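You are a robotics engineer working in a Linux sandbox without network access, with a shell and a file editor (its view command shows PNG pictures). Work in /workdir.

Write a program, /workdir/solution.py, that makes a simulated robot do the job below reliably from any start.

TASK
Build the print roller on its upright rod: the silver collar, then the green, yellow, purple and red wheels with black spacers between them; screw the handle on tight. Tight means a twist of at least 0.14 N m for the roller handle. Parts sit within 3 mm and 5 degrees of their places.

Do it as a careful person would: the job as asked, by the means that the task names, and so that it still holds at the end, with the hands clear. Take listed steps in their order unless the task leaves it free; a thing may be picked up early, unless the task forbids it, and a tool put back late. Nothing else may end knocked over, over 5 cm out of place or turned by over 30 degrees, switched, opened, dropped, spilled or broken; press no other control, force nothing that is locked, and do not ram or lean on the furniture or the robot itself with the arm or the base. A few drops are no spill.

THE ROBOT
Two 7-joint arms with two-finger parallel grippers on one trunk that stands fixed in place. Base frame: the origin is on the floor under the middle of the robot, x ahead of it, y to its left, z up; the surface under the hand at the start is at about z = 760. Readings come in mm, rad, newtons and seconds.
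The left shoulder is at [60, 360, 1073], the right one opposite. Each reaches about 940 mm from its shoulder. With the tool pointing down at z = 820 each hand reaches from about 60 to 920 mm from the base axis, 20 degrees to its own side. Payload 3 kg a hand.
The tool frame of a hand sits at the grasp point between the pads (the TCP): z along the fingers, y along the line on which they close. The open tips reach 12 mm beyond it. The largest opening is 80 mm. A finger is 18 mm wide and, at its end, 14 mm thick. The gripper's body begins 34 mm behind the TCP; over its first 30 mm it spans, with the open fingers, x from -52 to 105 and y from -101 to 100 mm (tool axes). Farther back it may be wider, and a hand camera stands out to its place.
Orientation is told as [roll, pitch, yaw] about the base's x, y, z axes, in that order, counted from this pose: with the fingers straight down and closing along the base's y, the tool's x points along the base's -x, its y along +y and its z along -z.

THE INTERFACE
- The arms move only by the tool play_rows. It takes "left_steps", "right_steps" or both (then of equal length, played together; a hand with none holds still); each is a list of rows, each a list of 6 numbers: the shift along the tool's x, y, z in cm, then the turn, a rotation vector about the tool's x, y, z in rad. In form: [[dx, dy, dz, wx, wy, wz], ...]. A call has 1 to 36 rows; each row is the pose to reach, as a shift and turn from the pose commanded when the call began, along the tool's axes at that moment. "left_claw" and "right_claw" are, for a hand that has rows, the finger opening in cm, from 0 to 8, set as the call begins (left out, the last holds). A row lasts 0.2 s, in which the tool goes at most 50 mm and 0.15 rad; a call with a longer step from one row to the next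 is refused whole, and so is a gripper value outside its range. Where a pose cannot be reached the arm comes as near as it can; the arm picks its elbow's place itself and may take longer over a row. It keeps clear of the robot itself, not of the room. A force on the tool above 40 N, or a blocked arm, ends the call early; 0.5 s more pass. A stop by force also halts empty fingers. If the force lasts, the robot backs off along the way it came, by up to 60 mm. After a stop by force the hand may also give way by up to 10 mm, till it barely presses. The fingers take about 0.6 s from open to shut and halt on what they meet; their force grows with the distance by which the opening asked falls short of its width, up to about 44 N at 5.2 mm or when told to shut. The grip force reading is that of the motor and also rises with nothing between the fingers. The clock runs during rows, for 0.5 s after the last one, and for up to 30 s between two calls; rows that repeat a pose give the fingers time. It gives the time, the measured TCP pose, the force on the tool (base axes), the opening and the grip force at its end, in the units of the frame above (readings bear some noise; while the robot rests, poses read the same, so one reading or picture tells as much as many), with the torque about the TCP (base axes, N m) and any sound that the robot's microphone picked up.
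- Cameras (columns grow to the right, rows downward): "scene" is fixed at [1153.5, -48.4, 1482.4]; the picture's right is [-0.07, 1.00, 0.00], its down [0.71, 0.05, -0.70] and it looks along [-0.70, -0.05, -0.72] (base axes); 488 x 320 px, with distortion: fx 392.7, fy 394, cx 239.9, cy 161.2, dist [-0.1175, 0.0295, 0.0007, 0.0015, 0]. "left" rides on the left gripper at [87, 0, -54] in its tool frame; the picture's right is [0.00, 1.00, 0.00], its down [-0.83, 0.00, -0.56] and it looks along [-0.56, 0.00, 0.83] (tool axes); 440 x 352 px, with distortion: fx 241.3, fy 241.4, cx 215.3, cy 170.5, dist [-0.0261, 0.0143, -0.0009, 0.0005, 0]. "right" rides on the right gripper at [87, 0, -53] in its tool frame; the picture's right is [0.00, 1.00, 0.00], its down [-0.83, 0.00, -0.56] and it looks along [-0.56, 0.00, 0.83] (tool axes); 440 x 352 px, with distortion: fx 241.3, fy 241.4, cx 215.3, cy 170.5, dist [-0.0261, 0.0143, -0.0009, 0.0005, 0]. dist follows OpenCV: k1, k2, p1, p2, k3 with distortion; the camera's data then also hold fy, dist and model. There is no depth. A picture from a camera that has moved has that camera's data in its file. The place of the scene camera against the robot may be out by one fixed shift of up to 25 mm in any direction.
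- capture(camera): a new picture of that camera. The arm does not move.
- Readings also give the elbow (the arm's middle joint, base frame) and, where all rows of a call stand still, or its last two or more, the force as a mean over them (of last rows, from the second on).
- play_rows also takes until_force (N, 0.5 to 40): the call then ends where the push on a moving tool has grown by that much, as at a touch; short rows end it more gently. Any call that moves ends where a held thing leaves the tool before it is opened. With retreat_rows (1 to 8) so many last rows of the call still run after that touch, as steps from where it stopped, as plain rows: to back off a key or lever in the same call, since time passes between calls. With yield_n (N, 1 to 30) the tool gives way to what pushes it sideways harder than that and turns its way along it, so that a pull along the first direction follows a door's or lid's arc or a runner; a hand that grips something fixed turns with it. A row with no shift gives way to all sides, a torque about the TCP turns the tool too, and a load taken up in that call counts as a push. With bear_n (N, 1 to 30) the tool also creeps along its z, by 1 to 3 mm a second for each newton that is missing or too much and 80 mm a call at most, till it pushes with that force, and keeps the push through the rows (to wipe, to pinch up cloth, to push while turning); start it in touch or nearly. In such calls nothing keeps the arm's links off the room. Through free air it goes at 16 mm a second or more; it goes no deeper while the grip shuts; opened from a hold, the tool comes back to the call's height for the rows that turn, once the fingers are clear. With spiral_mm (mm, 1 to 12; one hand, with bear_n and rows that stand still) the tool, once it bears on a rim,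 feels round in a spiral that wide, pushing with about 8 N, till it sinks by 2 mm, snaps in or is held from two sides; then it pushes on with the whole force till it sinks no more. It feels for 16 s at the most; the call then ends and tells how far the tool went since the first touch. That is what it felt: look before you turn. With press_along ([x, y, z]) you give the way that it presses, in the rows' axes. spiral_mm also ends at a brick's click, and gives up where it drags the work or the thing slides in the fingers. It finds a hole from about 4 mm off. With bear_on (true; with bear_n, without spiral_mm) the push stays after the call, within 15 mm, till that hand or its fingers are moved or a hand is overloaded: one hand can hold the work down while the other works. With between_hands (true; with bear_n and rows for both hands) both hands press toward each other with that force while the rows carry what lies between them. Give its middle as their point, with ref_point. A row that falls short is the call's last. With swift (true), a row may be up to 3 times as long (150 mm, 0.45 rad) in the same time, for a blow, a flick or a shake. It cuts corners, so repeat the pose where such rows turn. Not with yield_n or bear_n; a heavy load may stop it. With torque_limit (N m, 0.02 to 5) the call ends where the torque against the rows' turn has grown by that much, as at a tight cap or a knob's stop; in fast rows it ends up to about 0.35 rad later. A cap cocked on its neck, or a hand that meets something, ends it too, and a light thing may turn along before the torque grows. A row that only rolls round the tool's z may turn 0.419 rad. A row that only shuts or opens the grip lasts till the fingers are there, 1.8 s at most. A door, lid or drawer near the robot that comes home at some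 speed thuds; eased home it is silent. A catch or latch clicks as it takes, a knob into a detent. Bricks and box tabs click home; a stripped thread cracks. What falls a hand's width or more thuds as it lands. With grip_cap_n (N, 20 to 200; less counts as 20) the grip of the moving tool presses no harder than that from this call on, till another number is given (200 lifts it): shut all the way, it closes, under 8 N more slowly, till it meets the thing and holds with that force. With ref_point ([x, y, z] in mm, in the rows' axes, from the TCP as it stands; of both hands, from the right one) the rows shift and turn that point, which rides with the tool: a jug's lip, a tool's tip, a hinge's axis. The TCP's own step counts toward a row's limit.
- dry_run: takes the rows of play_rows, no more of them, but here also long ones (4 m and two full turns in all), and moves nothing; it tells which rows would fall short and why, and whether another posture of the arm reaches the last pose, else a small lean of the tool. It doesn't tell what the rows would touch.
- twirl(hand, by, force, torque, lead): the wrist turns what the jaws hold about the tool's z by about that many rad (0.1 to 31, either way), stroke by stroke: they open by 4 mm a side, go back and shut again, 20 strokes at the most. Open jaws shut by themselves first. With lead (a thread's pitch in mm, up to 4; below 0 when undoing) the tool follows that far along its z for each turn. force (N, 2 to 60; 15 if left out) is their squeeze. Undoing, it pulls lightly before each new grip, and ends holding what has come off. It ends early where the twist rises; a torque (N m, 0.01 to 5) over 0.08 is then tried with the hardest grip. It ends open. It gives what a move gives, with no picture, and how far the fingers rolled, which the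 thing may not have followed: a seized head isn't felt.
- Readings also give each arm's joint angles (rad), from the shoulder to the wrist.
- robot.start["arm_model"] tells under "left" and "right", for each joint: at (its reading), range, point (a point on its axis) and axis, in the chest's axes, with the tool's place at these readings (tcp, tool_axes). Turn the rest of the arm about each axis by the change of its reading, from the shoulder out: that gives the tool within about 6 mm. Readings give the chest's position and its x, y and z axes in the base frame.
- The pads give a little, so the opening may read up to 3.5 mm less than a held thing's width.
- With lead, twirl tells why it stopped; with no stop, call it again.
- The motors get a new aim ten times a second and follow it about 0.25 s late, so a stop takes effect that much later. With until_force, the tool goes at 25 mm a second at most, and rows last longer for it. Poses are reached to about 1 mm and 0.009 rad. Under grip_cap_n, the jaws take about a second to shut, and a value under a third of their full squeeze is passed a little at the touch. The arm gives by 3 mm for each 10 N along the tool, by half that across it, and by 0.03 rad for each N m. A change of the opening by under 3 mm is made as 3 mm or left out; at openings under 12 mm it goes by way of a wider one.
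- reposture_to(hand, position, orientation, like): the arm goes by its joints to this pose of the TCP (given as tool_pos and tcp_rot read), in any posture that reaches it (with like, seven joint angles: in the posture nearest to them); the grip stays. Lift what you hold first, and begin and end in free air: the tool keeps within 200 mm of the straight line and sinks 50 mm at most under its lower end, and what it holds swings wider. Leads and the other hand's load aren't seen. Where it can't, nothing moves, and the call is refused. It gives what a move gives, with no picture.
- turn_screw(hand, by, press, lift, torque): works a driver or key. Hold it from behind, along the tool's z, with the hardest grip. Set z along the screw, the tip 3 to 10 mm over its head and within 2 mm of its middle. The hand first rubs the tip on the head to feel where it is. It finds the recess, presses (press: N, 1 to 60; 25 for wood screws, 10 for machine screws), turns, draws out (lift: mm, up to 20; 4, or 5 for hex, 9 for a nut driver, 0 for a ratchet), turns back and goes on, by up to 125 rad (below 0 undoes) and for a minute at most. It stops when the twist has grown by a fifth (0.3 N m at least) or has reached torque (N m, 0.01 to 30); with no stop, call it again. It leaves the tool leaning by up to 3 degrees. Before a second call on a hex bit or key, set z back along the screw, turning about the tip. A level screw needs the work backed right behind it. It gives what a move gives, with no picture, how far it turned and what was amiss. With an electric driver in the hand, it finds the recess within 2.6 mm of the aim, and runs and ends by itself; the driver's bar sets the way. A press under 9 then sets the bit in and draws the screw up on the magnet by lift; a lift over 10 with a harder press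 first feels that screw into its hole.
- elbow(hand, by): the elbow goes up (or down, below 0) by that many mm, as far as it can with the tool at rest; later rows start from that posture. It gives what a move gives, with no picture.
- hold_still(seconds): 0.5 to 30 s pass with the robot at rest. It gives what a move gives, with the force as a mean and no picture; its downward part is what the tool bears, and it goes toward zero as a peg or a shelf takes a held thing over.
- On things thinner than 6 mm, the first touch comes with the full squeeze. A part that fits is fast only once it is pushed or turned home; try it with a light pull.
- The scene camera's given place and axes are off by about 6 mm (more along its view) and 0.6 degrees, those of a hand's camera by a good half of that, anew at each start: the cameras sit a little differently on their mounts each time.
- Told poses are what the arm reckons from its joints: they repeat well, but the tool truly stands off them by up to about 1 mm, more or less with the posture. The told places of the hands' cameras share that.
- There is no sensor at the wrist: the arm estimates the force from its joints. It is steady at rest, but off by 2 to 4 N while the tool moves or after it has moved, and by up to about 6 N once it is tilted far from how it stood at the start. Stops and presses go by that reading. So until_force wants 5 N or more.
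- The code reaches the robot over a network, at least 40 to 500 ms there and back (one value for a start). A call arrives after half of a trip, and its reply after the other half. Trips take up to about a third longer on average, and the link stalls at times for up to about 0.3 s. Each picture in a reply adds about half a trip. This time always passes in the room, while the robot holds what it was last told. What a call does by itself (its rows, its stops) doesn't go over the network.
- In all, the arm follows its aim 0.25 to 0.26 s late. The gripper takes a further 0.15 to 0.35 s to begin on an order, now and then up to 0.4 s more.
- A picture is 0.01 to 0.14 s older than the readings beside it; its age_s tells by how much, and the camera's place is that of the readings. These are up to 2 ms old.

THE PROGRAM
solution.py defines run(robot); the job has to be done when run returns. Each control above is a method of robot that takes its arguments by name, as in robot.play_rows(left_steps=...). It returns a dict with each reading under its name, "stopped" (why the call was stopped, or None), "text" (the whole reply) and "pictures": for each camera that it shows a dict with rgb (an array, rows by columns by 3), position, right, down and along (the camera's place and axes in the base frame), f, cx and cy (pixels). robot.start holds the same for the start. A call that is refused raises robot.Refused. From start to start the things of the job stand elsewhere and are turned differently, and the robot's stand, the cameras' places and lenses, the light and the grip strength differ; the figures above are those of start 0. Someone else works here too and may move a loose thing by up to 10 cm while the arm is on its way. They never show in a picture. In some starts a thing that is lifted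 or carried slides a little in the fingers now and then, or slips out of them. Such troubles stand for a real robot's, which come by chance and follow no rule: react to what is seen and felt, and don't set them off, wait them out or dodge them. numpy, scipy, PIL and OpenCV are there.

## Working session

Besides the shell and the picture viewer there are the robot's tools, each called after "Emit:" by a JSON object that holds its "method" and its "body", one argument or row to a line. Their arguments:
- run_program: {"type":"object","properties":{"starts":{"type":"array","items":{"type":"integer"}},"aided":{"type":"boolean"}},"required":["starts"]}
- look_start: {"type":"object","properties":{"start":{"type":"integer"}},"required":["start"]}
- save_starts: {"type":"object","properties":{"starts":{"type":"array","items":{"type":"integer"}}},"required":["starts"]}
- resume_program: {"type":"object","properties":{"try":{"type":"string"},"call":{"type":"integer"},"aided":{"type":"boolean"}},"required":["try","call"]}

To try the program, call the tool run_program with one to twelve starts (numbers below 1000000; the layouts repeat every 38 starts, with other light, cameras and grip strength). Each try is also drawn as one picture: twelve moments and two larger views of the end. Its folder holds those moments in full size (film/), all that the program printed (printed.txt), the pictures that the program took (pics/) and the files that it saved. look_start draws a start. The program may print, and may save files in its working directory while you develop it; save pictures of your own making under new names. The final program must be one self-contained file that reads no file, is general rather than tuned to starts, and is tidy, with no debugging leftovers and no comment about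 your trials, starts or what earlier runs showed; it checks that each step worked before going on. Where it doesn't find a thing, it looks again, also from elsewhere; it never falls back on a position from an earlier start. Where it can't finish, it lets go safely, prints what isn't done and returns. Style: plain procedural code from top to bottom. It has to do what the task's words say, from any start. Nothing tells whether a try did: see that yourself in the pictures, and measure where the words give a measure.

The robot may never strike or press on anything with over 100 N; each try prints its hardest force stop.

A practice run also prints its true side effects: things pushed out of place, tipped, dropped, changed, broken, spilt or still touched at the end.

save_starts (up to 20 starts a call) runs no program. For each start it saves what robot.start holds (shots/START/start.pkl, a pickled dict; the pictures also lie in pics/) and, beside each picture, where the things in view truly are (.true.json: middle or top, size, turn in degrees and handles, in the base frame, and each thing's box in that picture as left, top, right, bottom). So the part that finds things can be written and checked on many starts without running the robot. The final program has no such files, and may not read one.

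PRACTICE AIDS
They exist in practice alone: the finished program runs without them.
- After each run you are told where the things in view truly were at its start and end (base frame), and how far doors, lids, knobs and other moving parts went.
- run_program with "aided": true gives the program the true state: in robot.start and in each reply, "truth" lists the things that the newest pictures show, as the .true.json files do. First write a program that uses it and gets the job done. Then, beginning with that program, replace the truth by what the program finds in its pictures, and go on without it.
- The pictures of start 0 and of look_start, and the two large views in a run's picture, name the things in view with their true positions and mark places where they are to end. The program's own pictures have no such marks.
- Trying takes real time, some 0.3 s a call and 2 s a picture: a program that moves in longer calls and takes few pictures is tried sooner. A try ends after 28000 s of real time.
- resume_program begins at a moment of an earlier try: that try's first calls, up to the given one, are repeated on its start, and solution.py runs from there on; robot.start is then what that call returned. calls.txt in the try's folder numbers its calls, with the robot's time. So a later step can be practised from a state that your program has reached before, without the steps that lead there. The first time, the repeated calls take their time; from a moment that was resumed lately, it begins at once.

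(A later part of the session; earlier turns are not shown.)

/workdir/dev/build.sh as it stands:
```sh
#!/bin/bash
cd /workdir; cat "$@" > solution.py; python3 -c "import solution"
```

```bash
cd /workdir; cut -c1-230 runs/048_start273/dbg.txt | head -70
```

```text
REST [565.61, -183.4, 816.51, -1.96, 1.29]
  #1 t354 r turn_sideways<go_over<set_down [558.1, -190.7, 930.4] [-0.0, -0.34, 0.64] F [-1.3, -1.7, -2.4] Tz 0.04 -0.14 gap 24.8 J [-0.21, 0.45, 0.62, 1.88, 2.86, -0.57, -3.24]  
SHORT right [542.88, -238.93, 1072.0, -0.96, 0.0] [558.1, -190.7, 930.4, 0.64, -0.34]
  #2 t355 r get_aside<set_down [558.1, -190.5, 933.7] [-0.01, -0.34, 0.64] F [-1.3, -1.9, -1.6] Tz -0.06 -0.2 gap 24.8 J [-0.22, 0.44, 0.62, 1.89, 2.85, -0.57, -3.24]  
SHORT right [480.0, -450.0, 1082.0, 2.69, 0.52] [558.1, -190.5, 933.7, 0.64, -0.34]
  #3 t355 r get_aside<set_down [558.0, -190.8, 934.5] [-0.01, -0.34, 0.64] F [-1.5, -2.1, -1.2] Tz -0.18 -0.19 gap 24.8 J [-0.22, 0.44, 0.62, 1.89, 2.86, -0.57, -3.24]  
SHORT right [480.0, -450.0, 1082.0, 2.69, 0.52] [558.0, -190.8, 934.5, 0.64, -0.34]
  #4 t356 r get_aside<set_down [558.1, -190.6, 935.5] [-0.01, -0.34, 0.64] F [-1.2, -1.8, -1.1] Tz -0.17 -0.2 gap 24.8 J [-0.22, 0.44, 0.63, 1.89, 2.86, -0.57, -3.24]  
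SHORT right [480.0, -450.0, 1012.0, 2.69, 0.52] [558.1, -190.6, 935.5, 0.64, -0.34]
  #5 t357 r get_aside<set_down [557.6, -190.6, 936.7] [-0.01, -0.34, 0.64] F [-0.8, -2.1, -1.3] Tz -0.04 -0.2 gap 24.8 J [-0.22, 0.44, 0.63, 1.89, 2.86, -0.58, -3.24]  
SHORT right [480.0, -450.0, 932.0, 2.69, 0.52] [557.6, -190.6, 936.7, 0.64, -0.34]
  #6 t363 r slide<get_aside<set_down [556.7, -322.6, 937.0] [-0.01, -0.35, 0.64] F [-2.7, -0.6, -2.0] Tz -0.29 -0.22 gap 24.8 J [-0.73, 0.45, 0.88, 1.98, 2.86, -0.58, -3.53]  
  #7 t370 r slide<set_down [557.3, -322.6, 777.6] [-0.02, -0.35, 0.64] F [-1.3, -2.1, -2.1] Tz -0.12 -0.14 gap 24.8 J [-0.51, 0.7, 0.69, 2.07, 2.27, -0.29, -2.98] STOP stopped in row 28 (right hand): the force on the tool changed 
  #8 t372 r set_jaws<withdraw<set_down [557.4, -322.5, 777.5] [-0.02, -0.35, 0.64] F [-1.3, -2.1, -1.9] Tz -0.13 -0.13 gap 46.6 J [-0.51, 0.7, 0.69, 2.07, 2.27, -0.29, -2.98]  
  #9 t373 r slide<withdraw<set_down [557.3, -322.6, 823.1] [-0.02, -0.35, 0.64] F [-0.3, -2.7, -2.0] Tz -0.14 -0.04 gap 46.6 J [-0.66, 0.66, 0.86, 2.08, 2.3, -0.4, -3.02]  
GRIP handle right [557.94, -322.19, 787.38, 0.64, -0.34] clear 56.1 score 0.60 [-0.8, -0.59, -0.06] err [-1.4, -133.1, -142.9] tilt 93
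  #10 t374 r hover_over<take<add [556.0, -323.2, 938.2] [-0.01, -0.36, 0.64] F [-1.9, -1.3, -1.3] Tz -0.05 0.09 gap 46.6 J [-0.76, 0.45, 0.9, 1.98, 2.85, -0.57, -3.52]  
SHORT right [557.94, -322.19, 832.38, 0.64, -0.34] [556.0, -323.2, 938.2, 0.63, -0.36]
  #11 t375 r get_aside<park<hover_over [556.1, -323.8, 939.4] [-0.01, -0.36, 0.64] F [-2.4, -2.4, -0.4] Tz -0.12 0.09 gap 46.6 J [-0.77, 0.45, 0.91, 1.98, 2.86, -0.58, -3.53]  
SHORT right [480.0, -450.0, 1082.0, 2.69, 0.52] [556.1, -323.8, 939.4, 0.63, -0.36]
  #12 t376 r get_aside<park<hover_over [556.3, -323.6, 940.3] [-0.01, -0.36, 0.64] F [-2.4, -2.1, -0.3] Tz -0.07 0.11 gap 46.6 J [-0.77, 0.45, 0.91, 1.98, 2.86, -0.58, -3.53]  
SHORT right [480.0, -450.0, 1082.0, 2.69, 0.52] [556.3, -323.6, 940.3, 0.63, -0.36]
  #13 t377 r get_aside<park<hover_over [555.0, -323.2, 942.1] [-0.01, -0.37, 0.64] F [-1.6, -2.4, 0.2] Tz 0.14 0.09 gap 46.6 J [-0.78, 0.44, 0.92, 1.99, 2.86, -0.57, -3.53]  
SHORT right [480.0, -450.0, 1012.0, 2.69, 0.52] [555.0, -323.2, 942.1, 0.63, -0.37]
  #14 t378 r get_aside<park<hover_over [555.1, -323.4, 943.0] [-0.01, -0.37, 0.64] F [-1.3, -2.5, -0.6] Tz 0.0 0.07 gap 46.6 J [-0.78, 0.44, 0.92, 1.99, 2.86, -0.57, -3.53]  
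SHORT right [480.0, -450.0, 932.0, 2.69, 0.52] [555.1, -323.4, 943.0, 0.63, -0.37]
  #15 t379 r slide<get_aside<park [554.8, -346.4, 943.9] [-0.02, -0.38, 0.63] F [-0.5, -0.2, -1.5] Tz -0.15 0.07 gap 46.6 J [-0.86, 0.45, 0.95, 1.99, 2.86, -0.57, -3.58]  
  #16 t384 r straighten<get_aside<park [480.3, -449.9, 1081.8] [-0.0, 0.52, 2.68] F [-0.2, -1.9, 0.4] Tz 0.21 0.14 gap 46.6 J [0.0, -0.59, -0.22, 2.77, -0.52, 0.49, -2.49]  
GRIP handle right [557.94, -322.19, 787.38, 0.64, -0.34] clear 56.1 score 0.60 [-0.8, -0.59, -0.06] err [-1.4, -133.1, -142.9] tilt 93
  #17 t390 r hover_over<take<add [544.6, -343.1, 1023.3] [-0.0, -0.19, 0.98] F [-1.2, -3.1, -1.2] Tz -0.01 0.13 gap 46.6 J [0.05, -0.18, -0.05, 2.43, 0.21, 0.78, -1.13]  
  #18 t392 r hover_over<take<add [556.8, -322.8, 832.4] [-0.0, -0.34, 0.64] F [2.1, -1.6, -1.5] Tz 0.02 -0.03 gap 46.6 J [0.02, 0.3, 0.13, 2.48, 0.99, 0.14, -1.46]  
 #19 pic0 right hover_over<take<add
PARTS h0.59(570,-317)
GRIP handle right [560.71, -324.53, 775.67, 0.63, -0.32] clear 17.2 score 0.59 [-0.81, -0.59, -0.04] err [1.4, -2.4, -2.6] tilt 94
  #20 t396 r settle<lower_to<pinch [561.5, -323.8, 800.8] [0.0, -0.33, 0.63] F [-1.3, -3.2, -2.3] Tz 0.0 0.01 gap 46.6 J [-0.03, 0.4, 0.19, 2.41, 1.07, 0.09, -1.55]  
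  #21 t397 r settle<lower_to<pinch [560.3, -324.8, 800.7] [0.0, -0.33, 0.63] F [-0.6, -3.2, -3.2] Tz -0.17 -0.02 gap 46.6 J [-0.03, 0.4, 0.2, 2.42, 1.08, 0.09, -1.56]  
  #22 t398 r slide<lower_to<pinch [561.1, -324.4, 775.8] [0.0, -0.33, 0.63] F [0.1, -3.0, -1.2] Tz 0.09 -0.04 gap 46.6 J [-0.1, 0.49, 0.28, 2.37, 1.17, 0.04, -1.67]  
  #23 t400 r set_jaws<pinch<take [561.1, -324.6, 775.5] [0.0, -0.33, 0.63] F [-0.3, -2.3, -0.8] Tz 0.11 -0.04 gap 24.8 J [-0.1, 0.49, 0.28, 2.37, 1.17, 0.03, -1.67]  
  #24 t401 r slide<pinch<take [560.5, -324.7, 815.0] [0.0, -0.32, 0.63] F [0.2, -3.1, -3.4] Tz 0.01 0.0 gap 24.8 J [0.0, 0.35, 0.16, 2.44, 1.02, 0.12, -1.48]  
 #25 pic1 right pinch<take<add
HELD handle True [-10.5, -2.6, 7.0] pitch 74 tilt 93 err [1.8, -1.6, -3.3] tilt 93
REST [567.91, -184.54, 816.17, -1.96, 1.3]
  #26 t407 r turn_sideways<go_over<set_down [545.6, -243.8, 1071.4] [-0.0, -0.03, -0.85] F [-1.8, -3.0, -1.5] Tz -0.11 0.13 gap 24.8 J [-0.06, -0.16, 0.29, 2.24, 0.02, 1.04, 1.07]  
  #27 t408 r turn_sideways<go_over<set_down [545.3, -240.3, 1072.6] [0.0, 0.0, -0.97] F [-0.4, -3.0, -1.3] Tz 0.09 0.1 gap 24.8 J [-0.06, -0.15, 0.3, 2.23, 0.05, 1.05, 1.17]  
  #28 t413 r turn_sideways<go_over<set_down [567.0, -184.6, 875.4] [0.01, 1.3, -1.95] F [-1.5, -3.7, -3.5] Tz -0.34 0.02 gap 24.8 J [0.01, 0.38, 0.05, 2.39, 1.88, 1.14, 0.36]  
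  #29 t414 r turn_sideways<go_over<set_down [568.2, -184.9, 836.7] [-0.02, 1.3, -1.97] F [-0.2, -1.5, -4.1] Tz -0.39 0.06 gap 24.8 J [0.0, 0.49, 0.05, 2.34, 1.9, 1.16, 0.31]  
  #30 t416 r slide<set_down<add [568.2, -184.7, 813.9] [-0.02, 1.29, -1.98] F [-3.3, -5.0, -0.5] Tz -0.39 0.0 gap 24.8 J [0.0, 0.55, 0.05, 2.31, 1.9, 1.17, 0.27] STOP stopped in row 5 (right hand): the force on the tool changed by
  #31 t417 r set_jaws<withdraw<set_down [568.2, -184.7, 813.9] [-0.02, 1.29, -1.98] F [-3.1, -4.9, -0.7] Tz -0.39 0.02 gap 46.6 J [0.0, 0.55, 0.05, 2.31, 1.9, 1.17, 0.27]  
  #32 t422 r withdraw<set_down<add [540.9, -248.0, 1082.8] [0.0, 0.21, -1.35] F [-1.7, -1.8, -0.6] Tz -0.21 0.1 gap 46.6 J [-0.12, -0.17, 0.27, 2.22, 0.28, 1.11, 1.37]  
  #33 t424 r withdraw<set_down<add [542.1, -249.8, 1081.3] [0.0, 0.0, -0.96] F [-0.9, -2.6, -0.9] Tz -0.2 0.19 gap 46.6 J [-0.09, -0.18, 0.3, 2.23, 0.06, 1.07, 1.14]  
GRIP handle right [567.19, -180.15, 826.89, 3.28, 0.52] clear 101.1 score 0.60 [0.0, 0.0, 1.0] err [-2.8, 137.9, -11.0] tilt 93
  #34 t429 r hover_over<take<add [555.5, -211.9, 1043.4] [0.0, 0.01, 1.37] F [-0.8, -2.6, -0.9] Tz -0.1 0.2 gap 46.6 J [0.07, -0.06, 0.22, 2.21, 0.01, 1.0, -1.09]  
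  #35 t434 r hover_over<take<add [568.2, -179.4, 906.8] [-0.0, 0.53, -3.0] F [-0.8, -3.2, -0.9] Tz 0.27 0.39 gap 46.6 J [0.19, 0.2, 0.0, 2.41, -1.34, 0.02, -1.76]  
  #36 t435 r hover_over<take<add [566.6, -180.6, 871.9] [-0.0, 0.52, -3.0] F [-0.1, -2.2, -1.4] Tz 0.11 0.19 gap 46.6 J [0.24, 0.3, -0.06, 2.32, -1.66, 0.0, -1.44]  
 #37 pic2 right hover_over<take<add
PARTS h0.50(571,-180)
GRIP handle right [570.68, -180.21, 826.89, 3.28, 0.52] clear 101.1 score 0.50 [0.0, 0.0, 1.0] err [1.7, 2.8, 0.0] tilt 0
  #38 t438 r settle<lower_to<pinch [571.4, -180.4, 852.4] [-0.0, 0.53, -3.0] F [-2.2, -3.7, -0.7] Tz 0.08 0.27 gap 46.6 J [0.22, 0.37, -0.03, 2.25, -1.87, 0.02, -1.22]  
  #39 t440 r slide<lower_to<pinch [570.4, -180.0, 826.2] [-0.0, 0.53, -3.0] F [-0.6, -1.5, -2.8] Tz 0.04 0.26 gap 46.6 J [0.16, 0.44, 0.04, 2.2, -2.04, 0.05, -1.05]  
  #40 t441 r set_jaws<pinch<take [570.3, -180.1, 826.2] [-0.0, 0.53, -3.0] F [-0.7, -1.2, -2.8] Tz 0.02 0.27 gap 25.9 J [0.16, 0.44, 0.04, 2.2, -2.04, 0.05, -1.05]  
  #41 t442 r slide<pinch<take [570.5, -180.0, 866.7] [-0.0, 0.53, -3.0] F [0.7, -1.8, -1.1] Tz -0.16 0.25 gap 25.9 J [0.26, 0.33, -0.08, 2.29, -1.74, 0.0, -1.35]  
 #42 pic3 right pinch<take<add
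HELD handle True [-14.2, -1.6, 21.1] pitch 30 tilt 1 err [0.7, 2.4, -3.6] tilt 1
  #43 t446 r put_on_rod<add [600.0, 34.0, 1041.9] [0.0, 0.52, -2.77] F [-1.1, -3.1, -1.5] Tz 0.02 0.26 gap 25.9 J [0.36, 0.22, 0.28, 2.05, -0.47, 0.42, -2.51]  
 #44 pic4 right put_on_rod<add
ROD True [645.7, 52.2, 972.0] err [0.7, 2.2, 0.0] tilt 0
HELD handle True [-14.0, -1.6, 21.6] pitch 31 tilt 2 err [1.2, 2.9, -3.8] tilt 1
  #45 t448 r put_on_rod<add [647.1, 52.3, 1044.6] [0.01, 0.52, -2.77] F [-0.3, -2.3, -1.9] Tz -0.01 0.19 gap 25.9 J [0.36, 0.35, 0.28, 1.85, -0.47, 0.48, -2.55]  
  #46 t449 r settle<put_on_rod<add [647.8, 52.2, 1037.9] [-0.0, 0.53, -2.78] F [0.4, -2.8, -3.2] Tz -0.02 0.22 gap 25.9 J [0.36, 0.36, 0.27, 1.85, -0.47, 0.46, -2.54]  
  #47 t449 r settle<put_on_rod<add [648.0, 52.2, 1038.9] [-0.0, 0.53, -2.78] F [-0.3, -2.9, -3.7] Tz 0.04 0.22 gap 25.9 J [0.36, 0.36, 0.27, 1.85, -0.47, 0.46, -2.54]  
```

View /workdir/runs/048_start273/film.png

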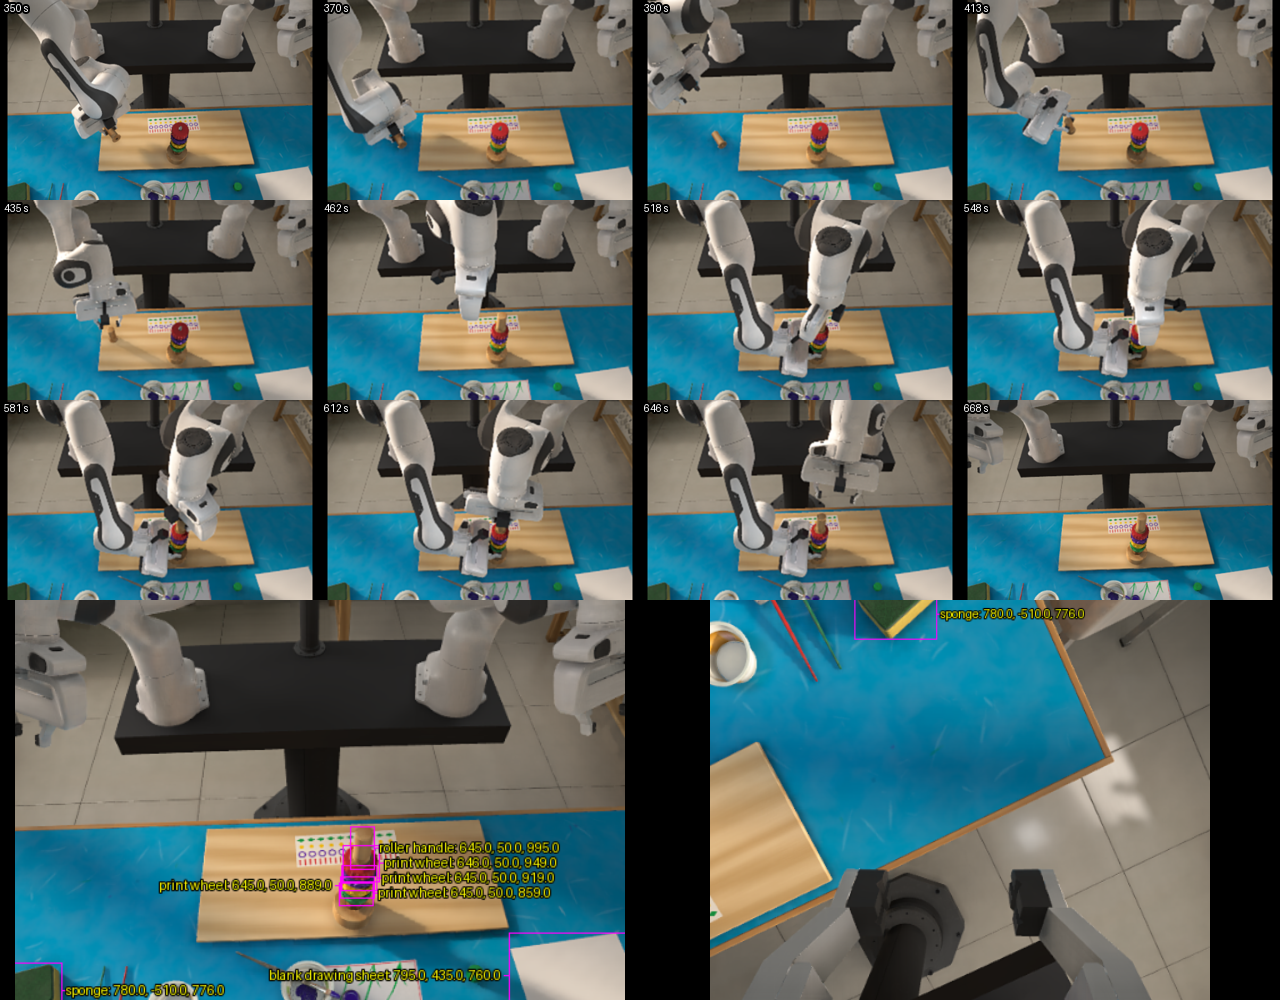

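```bash
cd /workdir; cp -r src dev/src_049; dev/build.sh src/*.py; cp solution.py dev/final_049.py; awk 'length>120' solution.py | wc -l; wc -l solution.py; md5sum solution.py; grep -n "truth\|open(\|pickle\|dbg" solution.py; ls runs | sed 's/.*_start//' | sort -n | uniq | tr '\n' ' '; python3 -c "
for s in (311,349,275,280,305,320,326,333,338,343,362,371): print(s,s%38,end='; ')"
```

```text
0
1517 solution.py
13ea3c766edb2be4f1687088dbc32403  solution.py
0 1 2 3 4 5 6 7 8 9 10 11 12 13 14 15 16 17 18 19 20 21 22 23 24 25 26 27 28 29 30 31 32 33 34 35 36 37 38 39 40 41 42 44 45 47 48 49 50 51 52 54 55 56 57 59 60 62 63 76 78 80 82 85 88 90 93 95 98 99 101 118 121 123 128 133 136 159 161 166 199 204 209 212 232 237 242 258 263 267 273 282 311 7; 349 7; 275 9; 280 14; 305 1; 320 16; 326 22; 333 29; 338 34; 343 1; 362 20; 371 29; 
```

Emit:
{"method": "run_program", "body": {
  "starts": [311,349,275,304,306,309,315,317,324,329,332,337],
  "aided": false
}}

```text
start 311: the program ran to its end; ended at 698 s after 285 calls; force stops 0; side effects: none; picture: runs/049_start311/film.png
truly, at the start (base frame, mm): collar middle [535.0, -145.0, 774.0], turned -90.0 degrees; print wheel middle [645.0, -150.0, 779.0], turned -90.0 degrees; spacer ring middle [544.0, 140.0, 774.0], turned 67.0 degrees; print wheel middle [629.0, 283.0, 779.0], turned -122.0 degrees; spacer ring middle [599.0, -222.0, 774.0], turned -176.0 degrees; print wheel middle [645.0, -60.0, 779.0], turned -90.0 degrees; spacer ring middle [496.0, 17.0, 774.0], turned 110.0 degrees; print wheel middle [620.0, 165.0, 779.0], turned -45.0 degrees; roller handle middle [678.0, -219.0, 783.0], turned -17.0 degrees; roller rod middle [645.0, 50.0, 870.0], turned -90.0 degrees; roller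 work board middle [575.0, 50.0, 782.0], turned -90.0 degrees; bottle cap middle [770.0, 250.0, 766.0], turned -90.0 degrees; paint jar lid middle [840.0, 265.0, 765.0], turned -70.0 degrees; violet paint jar middle [805.0, 33.0, 779.0], turned -98.0 degrees; grass painting middle [811.0, 49.0, 760.0], its own corners [[737.0, 153.0, 760.0], [740.0, -58.0, 760.0], [888.0, -55.0, 760.0], [887.0, 155.0, 760.0]], 100% lying open; paint jar lid middle [915.0, 235.0, 794.0], turned -80.0 degrees
truly, at the end (base frame, mm): print wheel middle [646.0, 50.0, 859.0], turned -114.0 degrees; print wheel middle [645.0, 50.0, 889.0], turned -177.0 degrees; print wheel middle [645.0, 50.0, 919.0], turned -128.0 degrees; print wheel middle [645.0, 50.0, 949.0], turned -79.0 degrees; roller handle middle [645.0, 50.0, 995.0], turned -124.0 degrees; sponge middle [780.0, -510.0, 776.0]
Done: the roller is built and its handle is tightened to about 0.34 N m.

start 349: the program ran to its end; ended at 693 s after 284 calls; force stops 0; side effects: none; picture: runs/049_start349/film.png
truly, at the start (base frame, mm): collar middle [535.0, -145.0, 774.0], turned -90.0 degrees; print wheel middle [645.0, -150.0, 779.0], turned -90.0 degrees; spacer ring middle [544.0, 140.0, 774.0], turned 67.0 degrees; print wheel middle [629.0, 283.0, 779.0], turned -122.0 degrees; spacer ring middle [599.0, -222.0, 774.0], turned -176.0 degrees; print wheel middle [645.0, -60.0, 779.0], turned -90.0 degrees; spacer ring middle [496.0, 17.0, 774.0], turned 110.0 degrees; print wheel middle [620.0, 165.0, 779.0], turned -45.0 degrees; roller handle middle [678.0, -219.0, 783.0], turned -17.0 degrees; roller rod middle [645.0, 50.0, 870.0], turned -90.0 degrees; roller work board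 middle [575.0, 50.0, 782.0], turned -90.0 degrees; spare mixing cup middle [810.0, -255.0, 775.0], turned -50.0 degrees; wide flat paintbrush middle [763.0, -70.0, 794.0], turned 65.0 degrees; round paintbrush middle [822.0, -350.0, 771.0], turned 0.0 degrees; fine liner brush middle [820.0, -390.0, 770.0], turned 0.0 degrees; violet paint jar middle [805.0, 33.0, 779.0], turned -98.0 degrees
truly, at the end (base frame, mm): print wheel middle [645.0, 50.0, 919.0], turned -126.0 degrees; print wheel middle [645.0, 50.0, 949.0], turned -76.0 degrees; roller handle middle [645.0, 50.0, 995.0], turned -118.0 degrees; sponge middle [780.0, -510.0, 776.0]; blank drawing sheet middle [795.0, 435.0, 760.0], its own corners [[714.0, 534.0, 760.0], [729.0, 325.0, 760.0], [876.0, 335.0, 760.0], [862.0, 545.0, 760.0]], 100% lying open
Done: the roller is built and its handle is tightened to about 0.30 N m.

start 275: the program ran to its end; ended at 694 s after 277 calls; force stops 0; side effects: none; picture: runs/049_start275/film.png
truly, at the start (base frame, mm): collar middle [573.0, -148.0, 774.0], turned -169.0 degrees; print wheel middle [645.0, -150.0, 779.0], turned -90.0 degrees; spacer ring middle [535.0, 149.0, 774.0], turned 22.0 degrees; print wheel middle [640.0, 250.0, 779.0], turned -90.0 degrees; spacer ring middle [645.0, -228.0, 774.0], turned 31.0 degrees; print wheel middle [645.0, -60.0, 779.0], turned -90.0 degrees; spacer ring middle [699.0, 48.0, 771.0], turned 150.0 degrees; print wheel middle [616.0, 139.0, 779.0], turned 34.0 degrees; roller handle middle [518.0, -200.0, 784.0], turned 77.0 degrees; roller rod middle [645.0, 50.0, 870.0], turned -90.0 degrees; bottle cap middle [770.0, 250.0, 766.0], turned -90.0 degrees; roller work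 board middle [575.0, 50.0, 782.0], turned -90.0 degrees; paint jar lid middle [840.0, 265.0, 765.0], turned -70.0 degrees; violet paint jar middle [805.0, 33.0, 779.0], turned -98.0 degrees; wide flat paintbrush middle [763.0, -70.0, 794.0], turned 65.0 degrees; paint jar lid middle [915.0, 235.0, 794.0], turned -80.0 degrees
truly, at the end (base frame, mm): print wheel middle [645.0, 49.0, 859.0], turned 68.0 degrees; print wheel middle [645.0, 49.0, 889.0], turned -103.0 degrees; spacer ring middle [652.0, -250.0, 774.0], turned 27.0 degrees; print wheel middle [645.0, 50.0, 919.0], turned -97.0 degrees; print wheel middle [616.0, 139.0, 779.0], turned 34.0 degrees; roller handle middle [621.0, -222.0, 782.0], turned -12.0 degrees; sponge middle [780.0, -510.0, 776.0]
Stopped: no hand could get over the spacer. Not done: put on the spacer, put on the red wheel, put on the handle, screw the handle tight.

start 304: the program ran to its end; ended at 653 s after 288 calls; force stops 0; side effects: none; picture: runs/049_start304/film.png
truly, at the start (base frame, mm): collar middle [635.0, -295.0, 774.0], turned -90.0 degrees; print wheel middle [745.0, -300.0, 779.0], turned -90.0 degrees; spacer ring middle [663.0, -142.0, 774.0], turned 125.0 degrees; print wheel middle [751.0, 92.0, 779.0], turned -109.0 degrees; spacer ring middle [550.0, 27.0, 771.0], turned 133.0 degrees; print wheel middle [745.0, -210.0, 779.0], turned -90.0 degrees; spacer ring middle [714.0, 176.0, 774.0], turned -134.0 degrees; print wheel middle [754.0, -7.0, 779.0], turned 89.0 degrees; roller handle middle [574.0, -115.0, 782.0], turned 58.0 degrees; roller rod middle [745.0, -100.0, 870.0], turned -90.0 degrees; roller work board middle [675.0, -100.0, 782.0], turned -90.0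 degrees
truly, at the end (base frame, mm): print wheel middle [745.0, -100.0, 859.0], turned -133.0 degrees; spacer ring middle [745.0, -100.0, 934.0], turned 98.0 degrees; print wheel middle [745.0, -100.0, 889.0], turned -156.0 degrees; spacer ring middle [745.0, -100.0, 904.0], turned -100.0 degrees; print wheel middle [745.0, -100.0, 919.0], turned -138.0 degrees; print wheel middle [745.0, -100.0, 949.0], turned 105.0 degrees; roller handle middle [745.0, -100.0, 995.0], turned -158.0 degrees
truly, parts that move: pen drawer slides from 0 (shut) to 320 (open) mm: 0 at the start, 0 to 0 on the way, 0 at the end
Done: the roller is built and its handle is tightened to about 0.38 N m.

start 306: the program ran to its end; ended at 684 s after 307 calls; force stops 0; side effects: none; picture: runs/049_start306/film.png
truly, at the start (base frame, mm): collar middle [702.0, -245.0, 774.0], turned 116.0 degrees; print wheel middle [795.0, -250.0, 779.0], turned -90.0 degrees; spacer ring middle [660.0, 173.0, 774.0], turned 72.0 degrees; print wheel middle [801.0, 199.0, 779.0], turned -107.0 degrees; spacer ring middle [684.0, -118.0, 774.0], turned 31.0 degrees; print wheel middle [795.0, -160.0, 779.0], turned -90.0 degrees; spacer ring middle [724.0, 221.0, 774.0], turned 88.0 degrees; print wheel middle [797.0, 51.0, 779.0], turned -13.0 degrees; roller handle middle [665.0, -172.0, 784.0], turned 62.0 degrees; roller work board middle [725.0, -50.0, 782.0], turned -90.0 degrees; roller rod middle [795.0, -50.0, 870.0], turned -90.0 degrees
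truly, at the end (base frame, mm): print wheel middle [795.0, -50.0, 859.0], turned -99.0 degrees; print wheel middle [794.0, -50.0, 889.0], turned -126.0 degrees; print wheel middle [794.0, -50.0, 919.0], turned -108.0 degrees; print wheel middle [794.0, -50.0, 949.0], turned -7.0 degrees; roller handle middle [795.0, -50.0, 995.0], turned 99.0 degrees
Done: the roller is built and its handle is tightened to about 0.52 N m.

start 309: the program ran to its end; ended at 664 s after 321 calls; force stops 0; side effects: none; picture: runs/049_start309/film.png
truly, at the start (base frame, mm): collar middle [685.0, -195.0, 774.0], turned -90.0 degrees; print wheel middle [801.0, -208.0, 779.0], turned -84.0 degrees; spacer ring middle [611.0, -171.0, 774.0], turned -76.0 degrees; print wheel middle [785.0, 224.0, 779.0], turned 39.0 degrees; spacer ring middle [730.0, -269.0, 774.0], turned -35.0 degrees; print wheel middle [812.0, -124.0, 779.0], turned 2.0 degrees; spacer ring middle [677.0, -87.0, 774.0], turned -63.0 degrees; print wheel middle [785.0, 110.0, 779.0], turned -90.0 degrees; roller handle middle [664.0, 57.0, 784.0], turned -150.0 degrees; roller rod middle [795.0, 0.0, 870.0], turned -90.0 degrees; roller work board middle [725.0, 0.0, 782.0], turned -90.0 degrees; bottle cap middle [920.0, 200.0, 766.0], turned -90.0 degrees
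truly, at the end (base frame, mm): print wheel middle [795.0, 0.0, 859.0], turned -97.0 degrees; print wheel middle [795.0, 0.0, 889.0], turned 17.0 degrees; print wheel middle [794.0, 0.0, 919.0], turned -17.0 degrees; print wheel middle [794.0, 0.0, 949.0], turned -87.0 degrees; roller handle middle [795.0, 0.0, 995.0], turned -106.0 degrees
Done: the roller is built and its handle is tightened to about 0.46 N m.

start 315: the program ran to its end; ended at 740 s after 296 calls; force stops 0; side effects: none; picture: runs/049_start315/film.png
truly, at the start (base frame, mm): collar middle [685.0, -145.0, 774.0], turned -90.0 degrees; print wheel middle [795.0, -150.0, 779.0], turned -90.0 degrees; spacer ring middle [657.0, 180.0, 774.0], turned -90.0 degrees; print wheel middle [790.0, 250.0, 779.0], turned -90.0 degrees; spacer ring middle [685.0, 123.0, 774.0], turned 155.0 degrees; print wheel middle [795.0, -60.0, 779.0], turned -90.0 degrees; spacer ring middle [829.0, 328.0, 774.0], turned 125.0 degrees; print wheel middle [783.0, 137.0, 779.0], turned 71.0 degrees; roller handle middle [609.0, -209.0, 782.0], turned -75.0 degrees; roller rod middle [795.0, 50.0, 870.0], turned -90.0 degrees; roller work board middle [725.0, 50.0, 782.0], turned -90.0 degrees
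truly, at the end (base frame, mm): print wheel middle [795.0, 50.0, 859.0], turned -107.0 degrees; print wheel middle [795.0, 50.0, 889.0], turned -118.0 degrees; print wheel middle [795.0, 49.0, 919.0], turned -101.0 degrees; print wheel middle [795.0, 49.0, 949.0], turned 79.0 degrees; roller handle middle [794.0, 50.0, 995.0], turned -100.0 degrees
Done: the roller is built and its handle is tightened to about 0.47 N m.

start 317: the program ran to its end; ended at 893 s after 349 calls; force stops 0; side effects: none; picture: runs/049_start317/film.png
truly, at the start (base frame, mm): collar middle [618.0, -158.0, 774.0], turned 90.0 degrees; print wheel middle [745.0, -150.0, 779.0], turned -90.0 degrees; spacer ring middle [609.0, 23.0, 774.0], turned 6.0 degrees; print wheel middle [740.0, 250.0, 779.0], turned -90.0 degrees; spacer ring middle [686.0, 42.0, 774.0], turned 2.0 degrees; print wheel middle [745.0, -60.0, 779.0], turned -90.0 degrees; spacer ring middle [607.0, 230.0, 774.0], turned -109.0 degrees; print wheel middle [735.0, 115.0, 779.0], turned 176.0 degrees; roller handle middle [698.0, -287.0, 775.0], turned 85.0 degrees; roller rod middle [745.0, 50.0, 870.0], turned -90.0 degrees; roller work board middle [675.0, 50.0, 782.0], turned -90.0 degrees
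truly, at the end (base frame, mm): print wheel middle [744.0, 50.0, 859.0], turned -157.0 degrees; print wheel middle [745.0, 50.0, 889.0], turned -170.0 degrees; print wheel middle [744.0, 50.0, 919.0], turned -154.0 degrees; print wheel middle [744.0, 50.0, 949.0], turned -5.0 degrees; roller handle middle [745.0, 50.0, 995.0], turned 163.0 degrees
Done: the roller is built and its handle is tightened to about 0.29 N m.

start 324: the program ran to its end; ended at 611 s after 267 calls; force stops 0; side effects: none; picture: runs/049_start324/film.png
truly, at the start (base frame, mm): collar middle [602.0, -237.0, 774.0], turned 20.0 degrees; print wheel middle [695.0, -250.0, 779.0], turned -90.0 degrees; spacer ring middle [557.0, -170.0, 774.0], turned -86.0 degrees; print wheel middle [693.0, 214.0, 779.0], turned 30.0 degrees; spacer ring middle [546.0, 18.0, 774.0], turned 123.0 degrees; print wheel middle [695.0, -160.0, 779.0], turned -90.0 degrees; spacer ring middle [577.0, -76.0, 774.0], turned 94.0 degrees; print wheel middle [698.0, 115.0, 779.0], turned -19.0 degrees; roller handle middle [732.0, -316.0, 782.0], turned -109.0 degrees; roller rod middle [695.0, -50.0, 870.0], turned -90.0 degrees; roller work board middle [625.0, -50.0, 782.0], turned -90.0 degrees; bottle cap middle [820.0, 150.0, 766.0], turned -90.0 degrees
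truly, at the end (base frame, mm): print wheel middle [696.0, -50.0, 859.0], turned -59.0 degrees; print wheel middle [696.0, -50.0, 889.0], turned -11.0 degrees; print wheel middle [696.0, -50.0, 919.0], turned -135.0 degrees; print wheel middle [695.0, -50.0, 949.0], turned -63.0 degrees; roller handle middle [696.0, -50.0, 995.0], turned -143.0 degrees
Done: the roller is built and its handle is tightened to about 0.40 N m.

start 329: the program ran to its end; ended at 824 s after 322 calls; force stops 0; side effects: none; picture: runs/049_start329/film.png
truly, at the start (base frame, mm): collar middle [701.0, -240.0, 774.0], turned 58.0 degrees; print wheel middle [777.0, -239.0, 779.0], turned -40.0 degrees; spacer ring middle [666.0, 228.0, 774.0], turned 175.0 degrees; print wheel middle [790.0, 150.0, 779.0], turned -90.0 degrees; spacer ring middle [736.0, -20.0, 774.0], turned 36.0 degrees; print wheel middle [811.0, -140.0, 779.0], turned -117.0 degrees; spacer ring middle [609.0, 51.0, 774.0], turned 86.0 degrees; print wheel middle [785.0, 60.0, 779.0], turned -90.0 degrees; roller handle middle [645.0, -131.0, 784.0], turned -173.0 degrees; roller work board middle [725.0, -50.0, 782.0], turned -90.0 degrees; roller rod middle [795.0, -50.0, 870.0], turned -90.0 degrees
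truly, at the end (base frame, mm): print wheel middle [795.0, -50.0, 859.0], turned -54.0 degrees; print wheel middle [795.0, -50.0, 889.0], turned -177.0 degrees; print wheel middle [795.0, -50.0, 919.0], turned -7.0 degrees; print wheel middle [795.0, -50.0, 949.0], turned -114.0 degrees; roller handle middle [795.0, -50.0, 995.0], turned -126.0 degrees
Done: the roller is built and its handle is tightened to about 0.25 N m.

start 332: the program ran to its end; ended at 592 s after 279 calls; force stops 0; side effects: none; picture: runs/049_start332/film.png
truly, at the start (base frame, mm): collar middle [535.0, -195.0, 774.0], turned -90.0 degrees; print wheel middle [645.0, -200.0, 779.0], turned -90.0 degrees; spacer ring middle [493.0, 24.0, 774.0], turned -30.0 degrees; print wheel middle [640.0, 200.0, 779.0], turned -90.0 degrees; spacer ring middle [485.0, -109.0, 774.0], turned -48.0 degrees; print wheel middle [661.0, -104.0, 779.0], turned -142.0 degrees; spacer ring middle [517.0, 179.0, 774.0], turned -66.0 degrees; print wheel middle [635.0, 110.0, 779.0], turned -90.0 degrees; roller handle middle [474.0, -277.0, 782.0], turned 177.0 degrees; roller rod middle [645.0, 0.0, 870.0], turned -90.0 degrees; roller work board middle [575.0, 0.0, 782.0], turned -90.0 degrees; bottle cap middle [770.0, 200.0, 766.0], turned -90.0 degrees; violet paint jar middle [805.0, -17.0, 779.0], turned -98.0 degrees; wide flat paintbrush middle [763.0, -120.0, 794.0], turned 65.0 degrees; grass painting middle [811.0, 0.0, 760.0], its own corners [[737.0, 103.0, 760.0], [740.0, -108.0, 760.0], [888.0, -104.0, 760.0], [887.0, 105.0, 760.0]], 100% lying open; mixing cup middle [782.0, -86.0, 775.0], turned -90.0 degrees
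truly, at the end (base frame, mm): print wheel middle [645.0, 0.0, 859.0], turned -76.0 degrees; print wheel middle [644.0, 0.0, 889.0], turned -152.0 degrees; print wheel middle [644.0, 0.0, 919.0], turned -157.0 degrees; print wheel middle [644.0, 0.0, 949.0], turned -78.0 degrees; roller handle middle [645.0, 0.0, 995.0], turned 93.0 degrees; sponge middle [780.0, -560.0, 776.0]
Done: the roller is built and its handle is tightened to about 0.41 N m.

start 337: the program ran to its end; ended at 810 s after 324 calls; force stops 0; side effects: none; picture: runs/049_start337/film.png
truly, at the start (base frame, mm): collar middle [585.0, -295.0, 774.0], turned -90.0 degrees; print wheel middle [676.0, -290.0, 779.0], turned -160.0 degrees; spacer ring middle [611.0, -161.0, 774.0], turned -68.0 degrees; print wheel middle [703.0, 156.0, 779.0], turned -157.0 degrees; spacer ring middle [522.0, -66.0, 774.0], turned -96.0 degrees; print wheel middle [695.0, -210.0, 779.0], turned -90.0 degrees; spacer ring middle [568.0, 30.0, 774.0], turned -79.0 degrees; print wheel middle [704.0, -1.0, 779.0], turned 12.0 degrees; roller handle middle [548.0, -219.0, 784.0], turned -86.0 degrees; roller rod middle [695.0, -100.0, 870.0], turned -90.0 degrees; bottle cap middle [820.0, 100.0, 766.0], turned -90.0 degrees; roller work board middle [625.0, -100.0, 782.0], turned -90.0 degrees; paint jar lid middle [890.0, 115.0, 765.0], turned -70.0 degrees; blank drawing sheet middle [845.0, 285.0, 760.0], its own corners [[764.0, 385.0, 760.0], [779.0, 175.0, 760.0], [926.0, 185.0, 760.0], [911.0, 395.0, 760.0]], 100% lying open
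truly, at the end (base frame, mm): print wheel middle [696.0, -99.0, 859.0], turned -103.0 degrees; print wheel middle [696.0, -100.0, 889.0], turned -136.0 degrees; print wheel middle [696.0, -100.0, 919.0], turned 33.0 degrees; print wheel middle [696.0, -100.0, 949.0], turned 42.0 degrees; roller handle middle [696.0, -99.0, 995.0], turned -150.0 degrees
Done: the roller is built and its handle is tightened to about 0.29 N m.
```

```bash
cd /workdir; ls runs/049_start275; wc -l runs/049_start275/calls.txt; tail -90 runs/049_start275/calls.txt | cut -c1-260; ls runs/049_start275/pics | tail -50
```

```text
calls.txt
film
film.png
pics
printed.txt
solution.py
277 runs/049_start275/calls.txt
188 436.4 s play_rows
189 436.5 s capture
190 441.7 s play_rows
191 441.8 s capture
192 445.7 s play_rows
193 448.7 s play_rows
194 448.8 s capture
195 458.2 s play_rows
196 458.2 s capture
197 463.4 s play_rows
198 466.3 s play_rows
199 466.4 s capture
200 471.6 s play_rows
201 471.6 s capture
202 475.8 s play_rows
203 479.0 s play_rows
204 479.1 s capture
205 488.1 s play_rows
206 488.2 s capture
207 493.1 s play_rows
208 496.1 s play_rows
209 496.2 s capture
210 500.7 s play_rows
211 500.8 s capture
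212 504.9 s play_rows
213 507.9 s play_rows
214 507.9 s capture
215 517.1 s play_rows
216 517.2 s capture
217 522.4 s play_rows
218 524.6 s play_rows
219 524.6 s capture
220 530.0 s play_rows
221 530.0 s capture
222 534.5 s play_rows
223 537.5 s play_rows
224 537.6 s capture
225 546.5 s play_rows
226 546.6 s capture
227 551.7 s play_rows
228 554.6 s play_rows
229 554.7 s capture
230 559.8 s play_rows
231 559.8 s capture
232 564.1 s play_rows
233 567.0 s play_rows
234 567.1 s capture
235 575.8 s play_rows
236 575.8 s capture
237 580.7 s play_rows
238 582.9 s play_rows
239 583.0 s capture
240 587.7 s play_rows
241 587.8 s capture
242 591.9 s play_rows
243 594.9 s play_rows
244 595.0 s capture
245 604.0 s play_rows
246 604.1 s capture
247 609.2 s play_rows
248 611.6 s play_rows
249 611.7 s capture
250 616.5 s play_rows
251 616.6 s capture
252 620.6 s play_rows
253 623.6 s play_rows
254 623.7 s capture
255 632.8 s play_rows
256 632.8 s capture
257 637.9 s play_rows
258 640.8 s play_rows
259 640.9 s capture
260 645.8 s play_rows
261 645.9 s capture
262 649.9 s play_rows
263 653.6 s play_rows
264 653.7 s capture
265 661.7 s play_rows
266 661.7 s capture
267 667.5 s play_rows
268 669.6 s play_rows
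269 669.7 s capture
270 674.0 s play_rows
271 674.1 s capture
272 678.1 s play_rows
273 681.9 s play_rows
274 681.9 s capture
275 689.1 s play_rows
276 690.0 s play_rows
277 694.0 s play_rows
246_right.json
246_right.png
249_right.json
249_right.png
252_left.json
252_left.png
254_left.json
254_left.png
257_right.json
257_right.png
260_right.json
260_right.png
263_left.json
263_left.png
265_left.json
265_left.png
268_right.json
268_right.png
271_right.json
271_right.png
274_left.json
274_left.png
276_left.json
276_left.png
279_right.json
279_right.png
281_right.json
281_right.png
285_left.json
285_left.png
287_left.json
287_left.png
290_right.json
290_right.png
292_right.json
292_right.png
295_left.json
295_left.png
298_left.json
298_left.png
301_right.json
301_right.png
303_right.json
303_right.png
306_left.json
306_left.png
308_left.json
308_left.png
312_right.json
312_right.png
```

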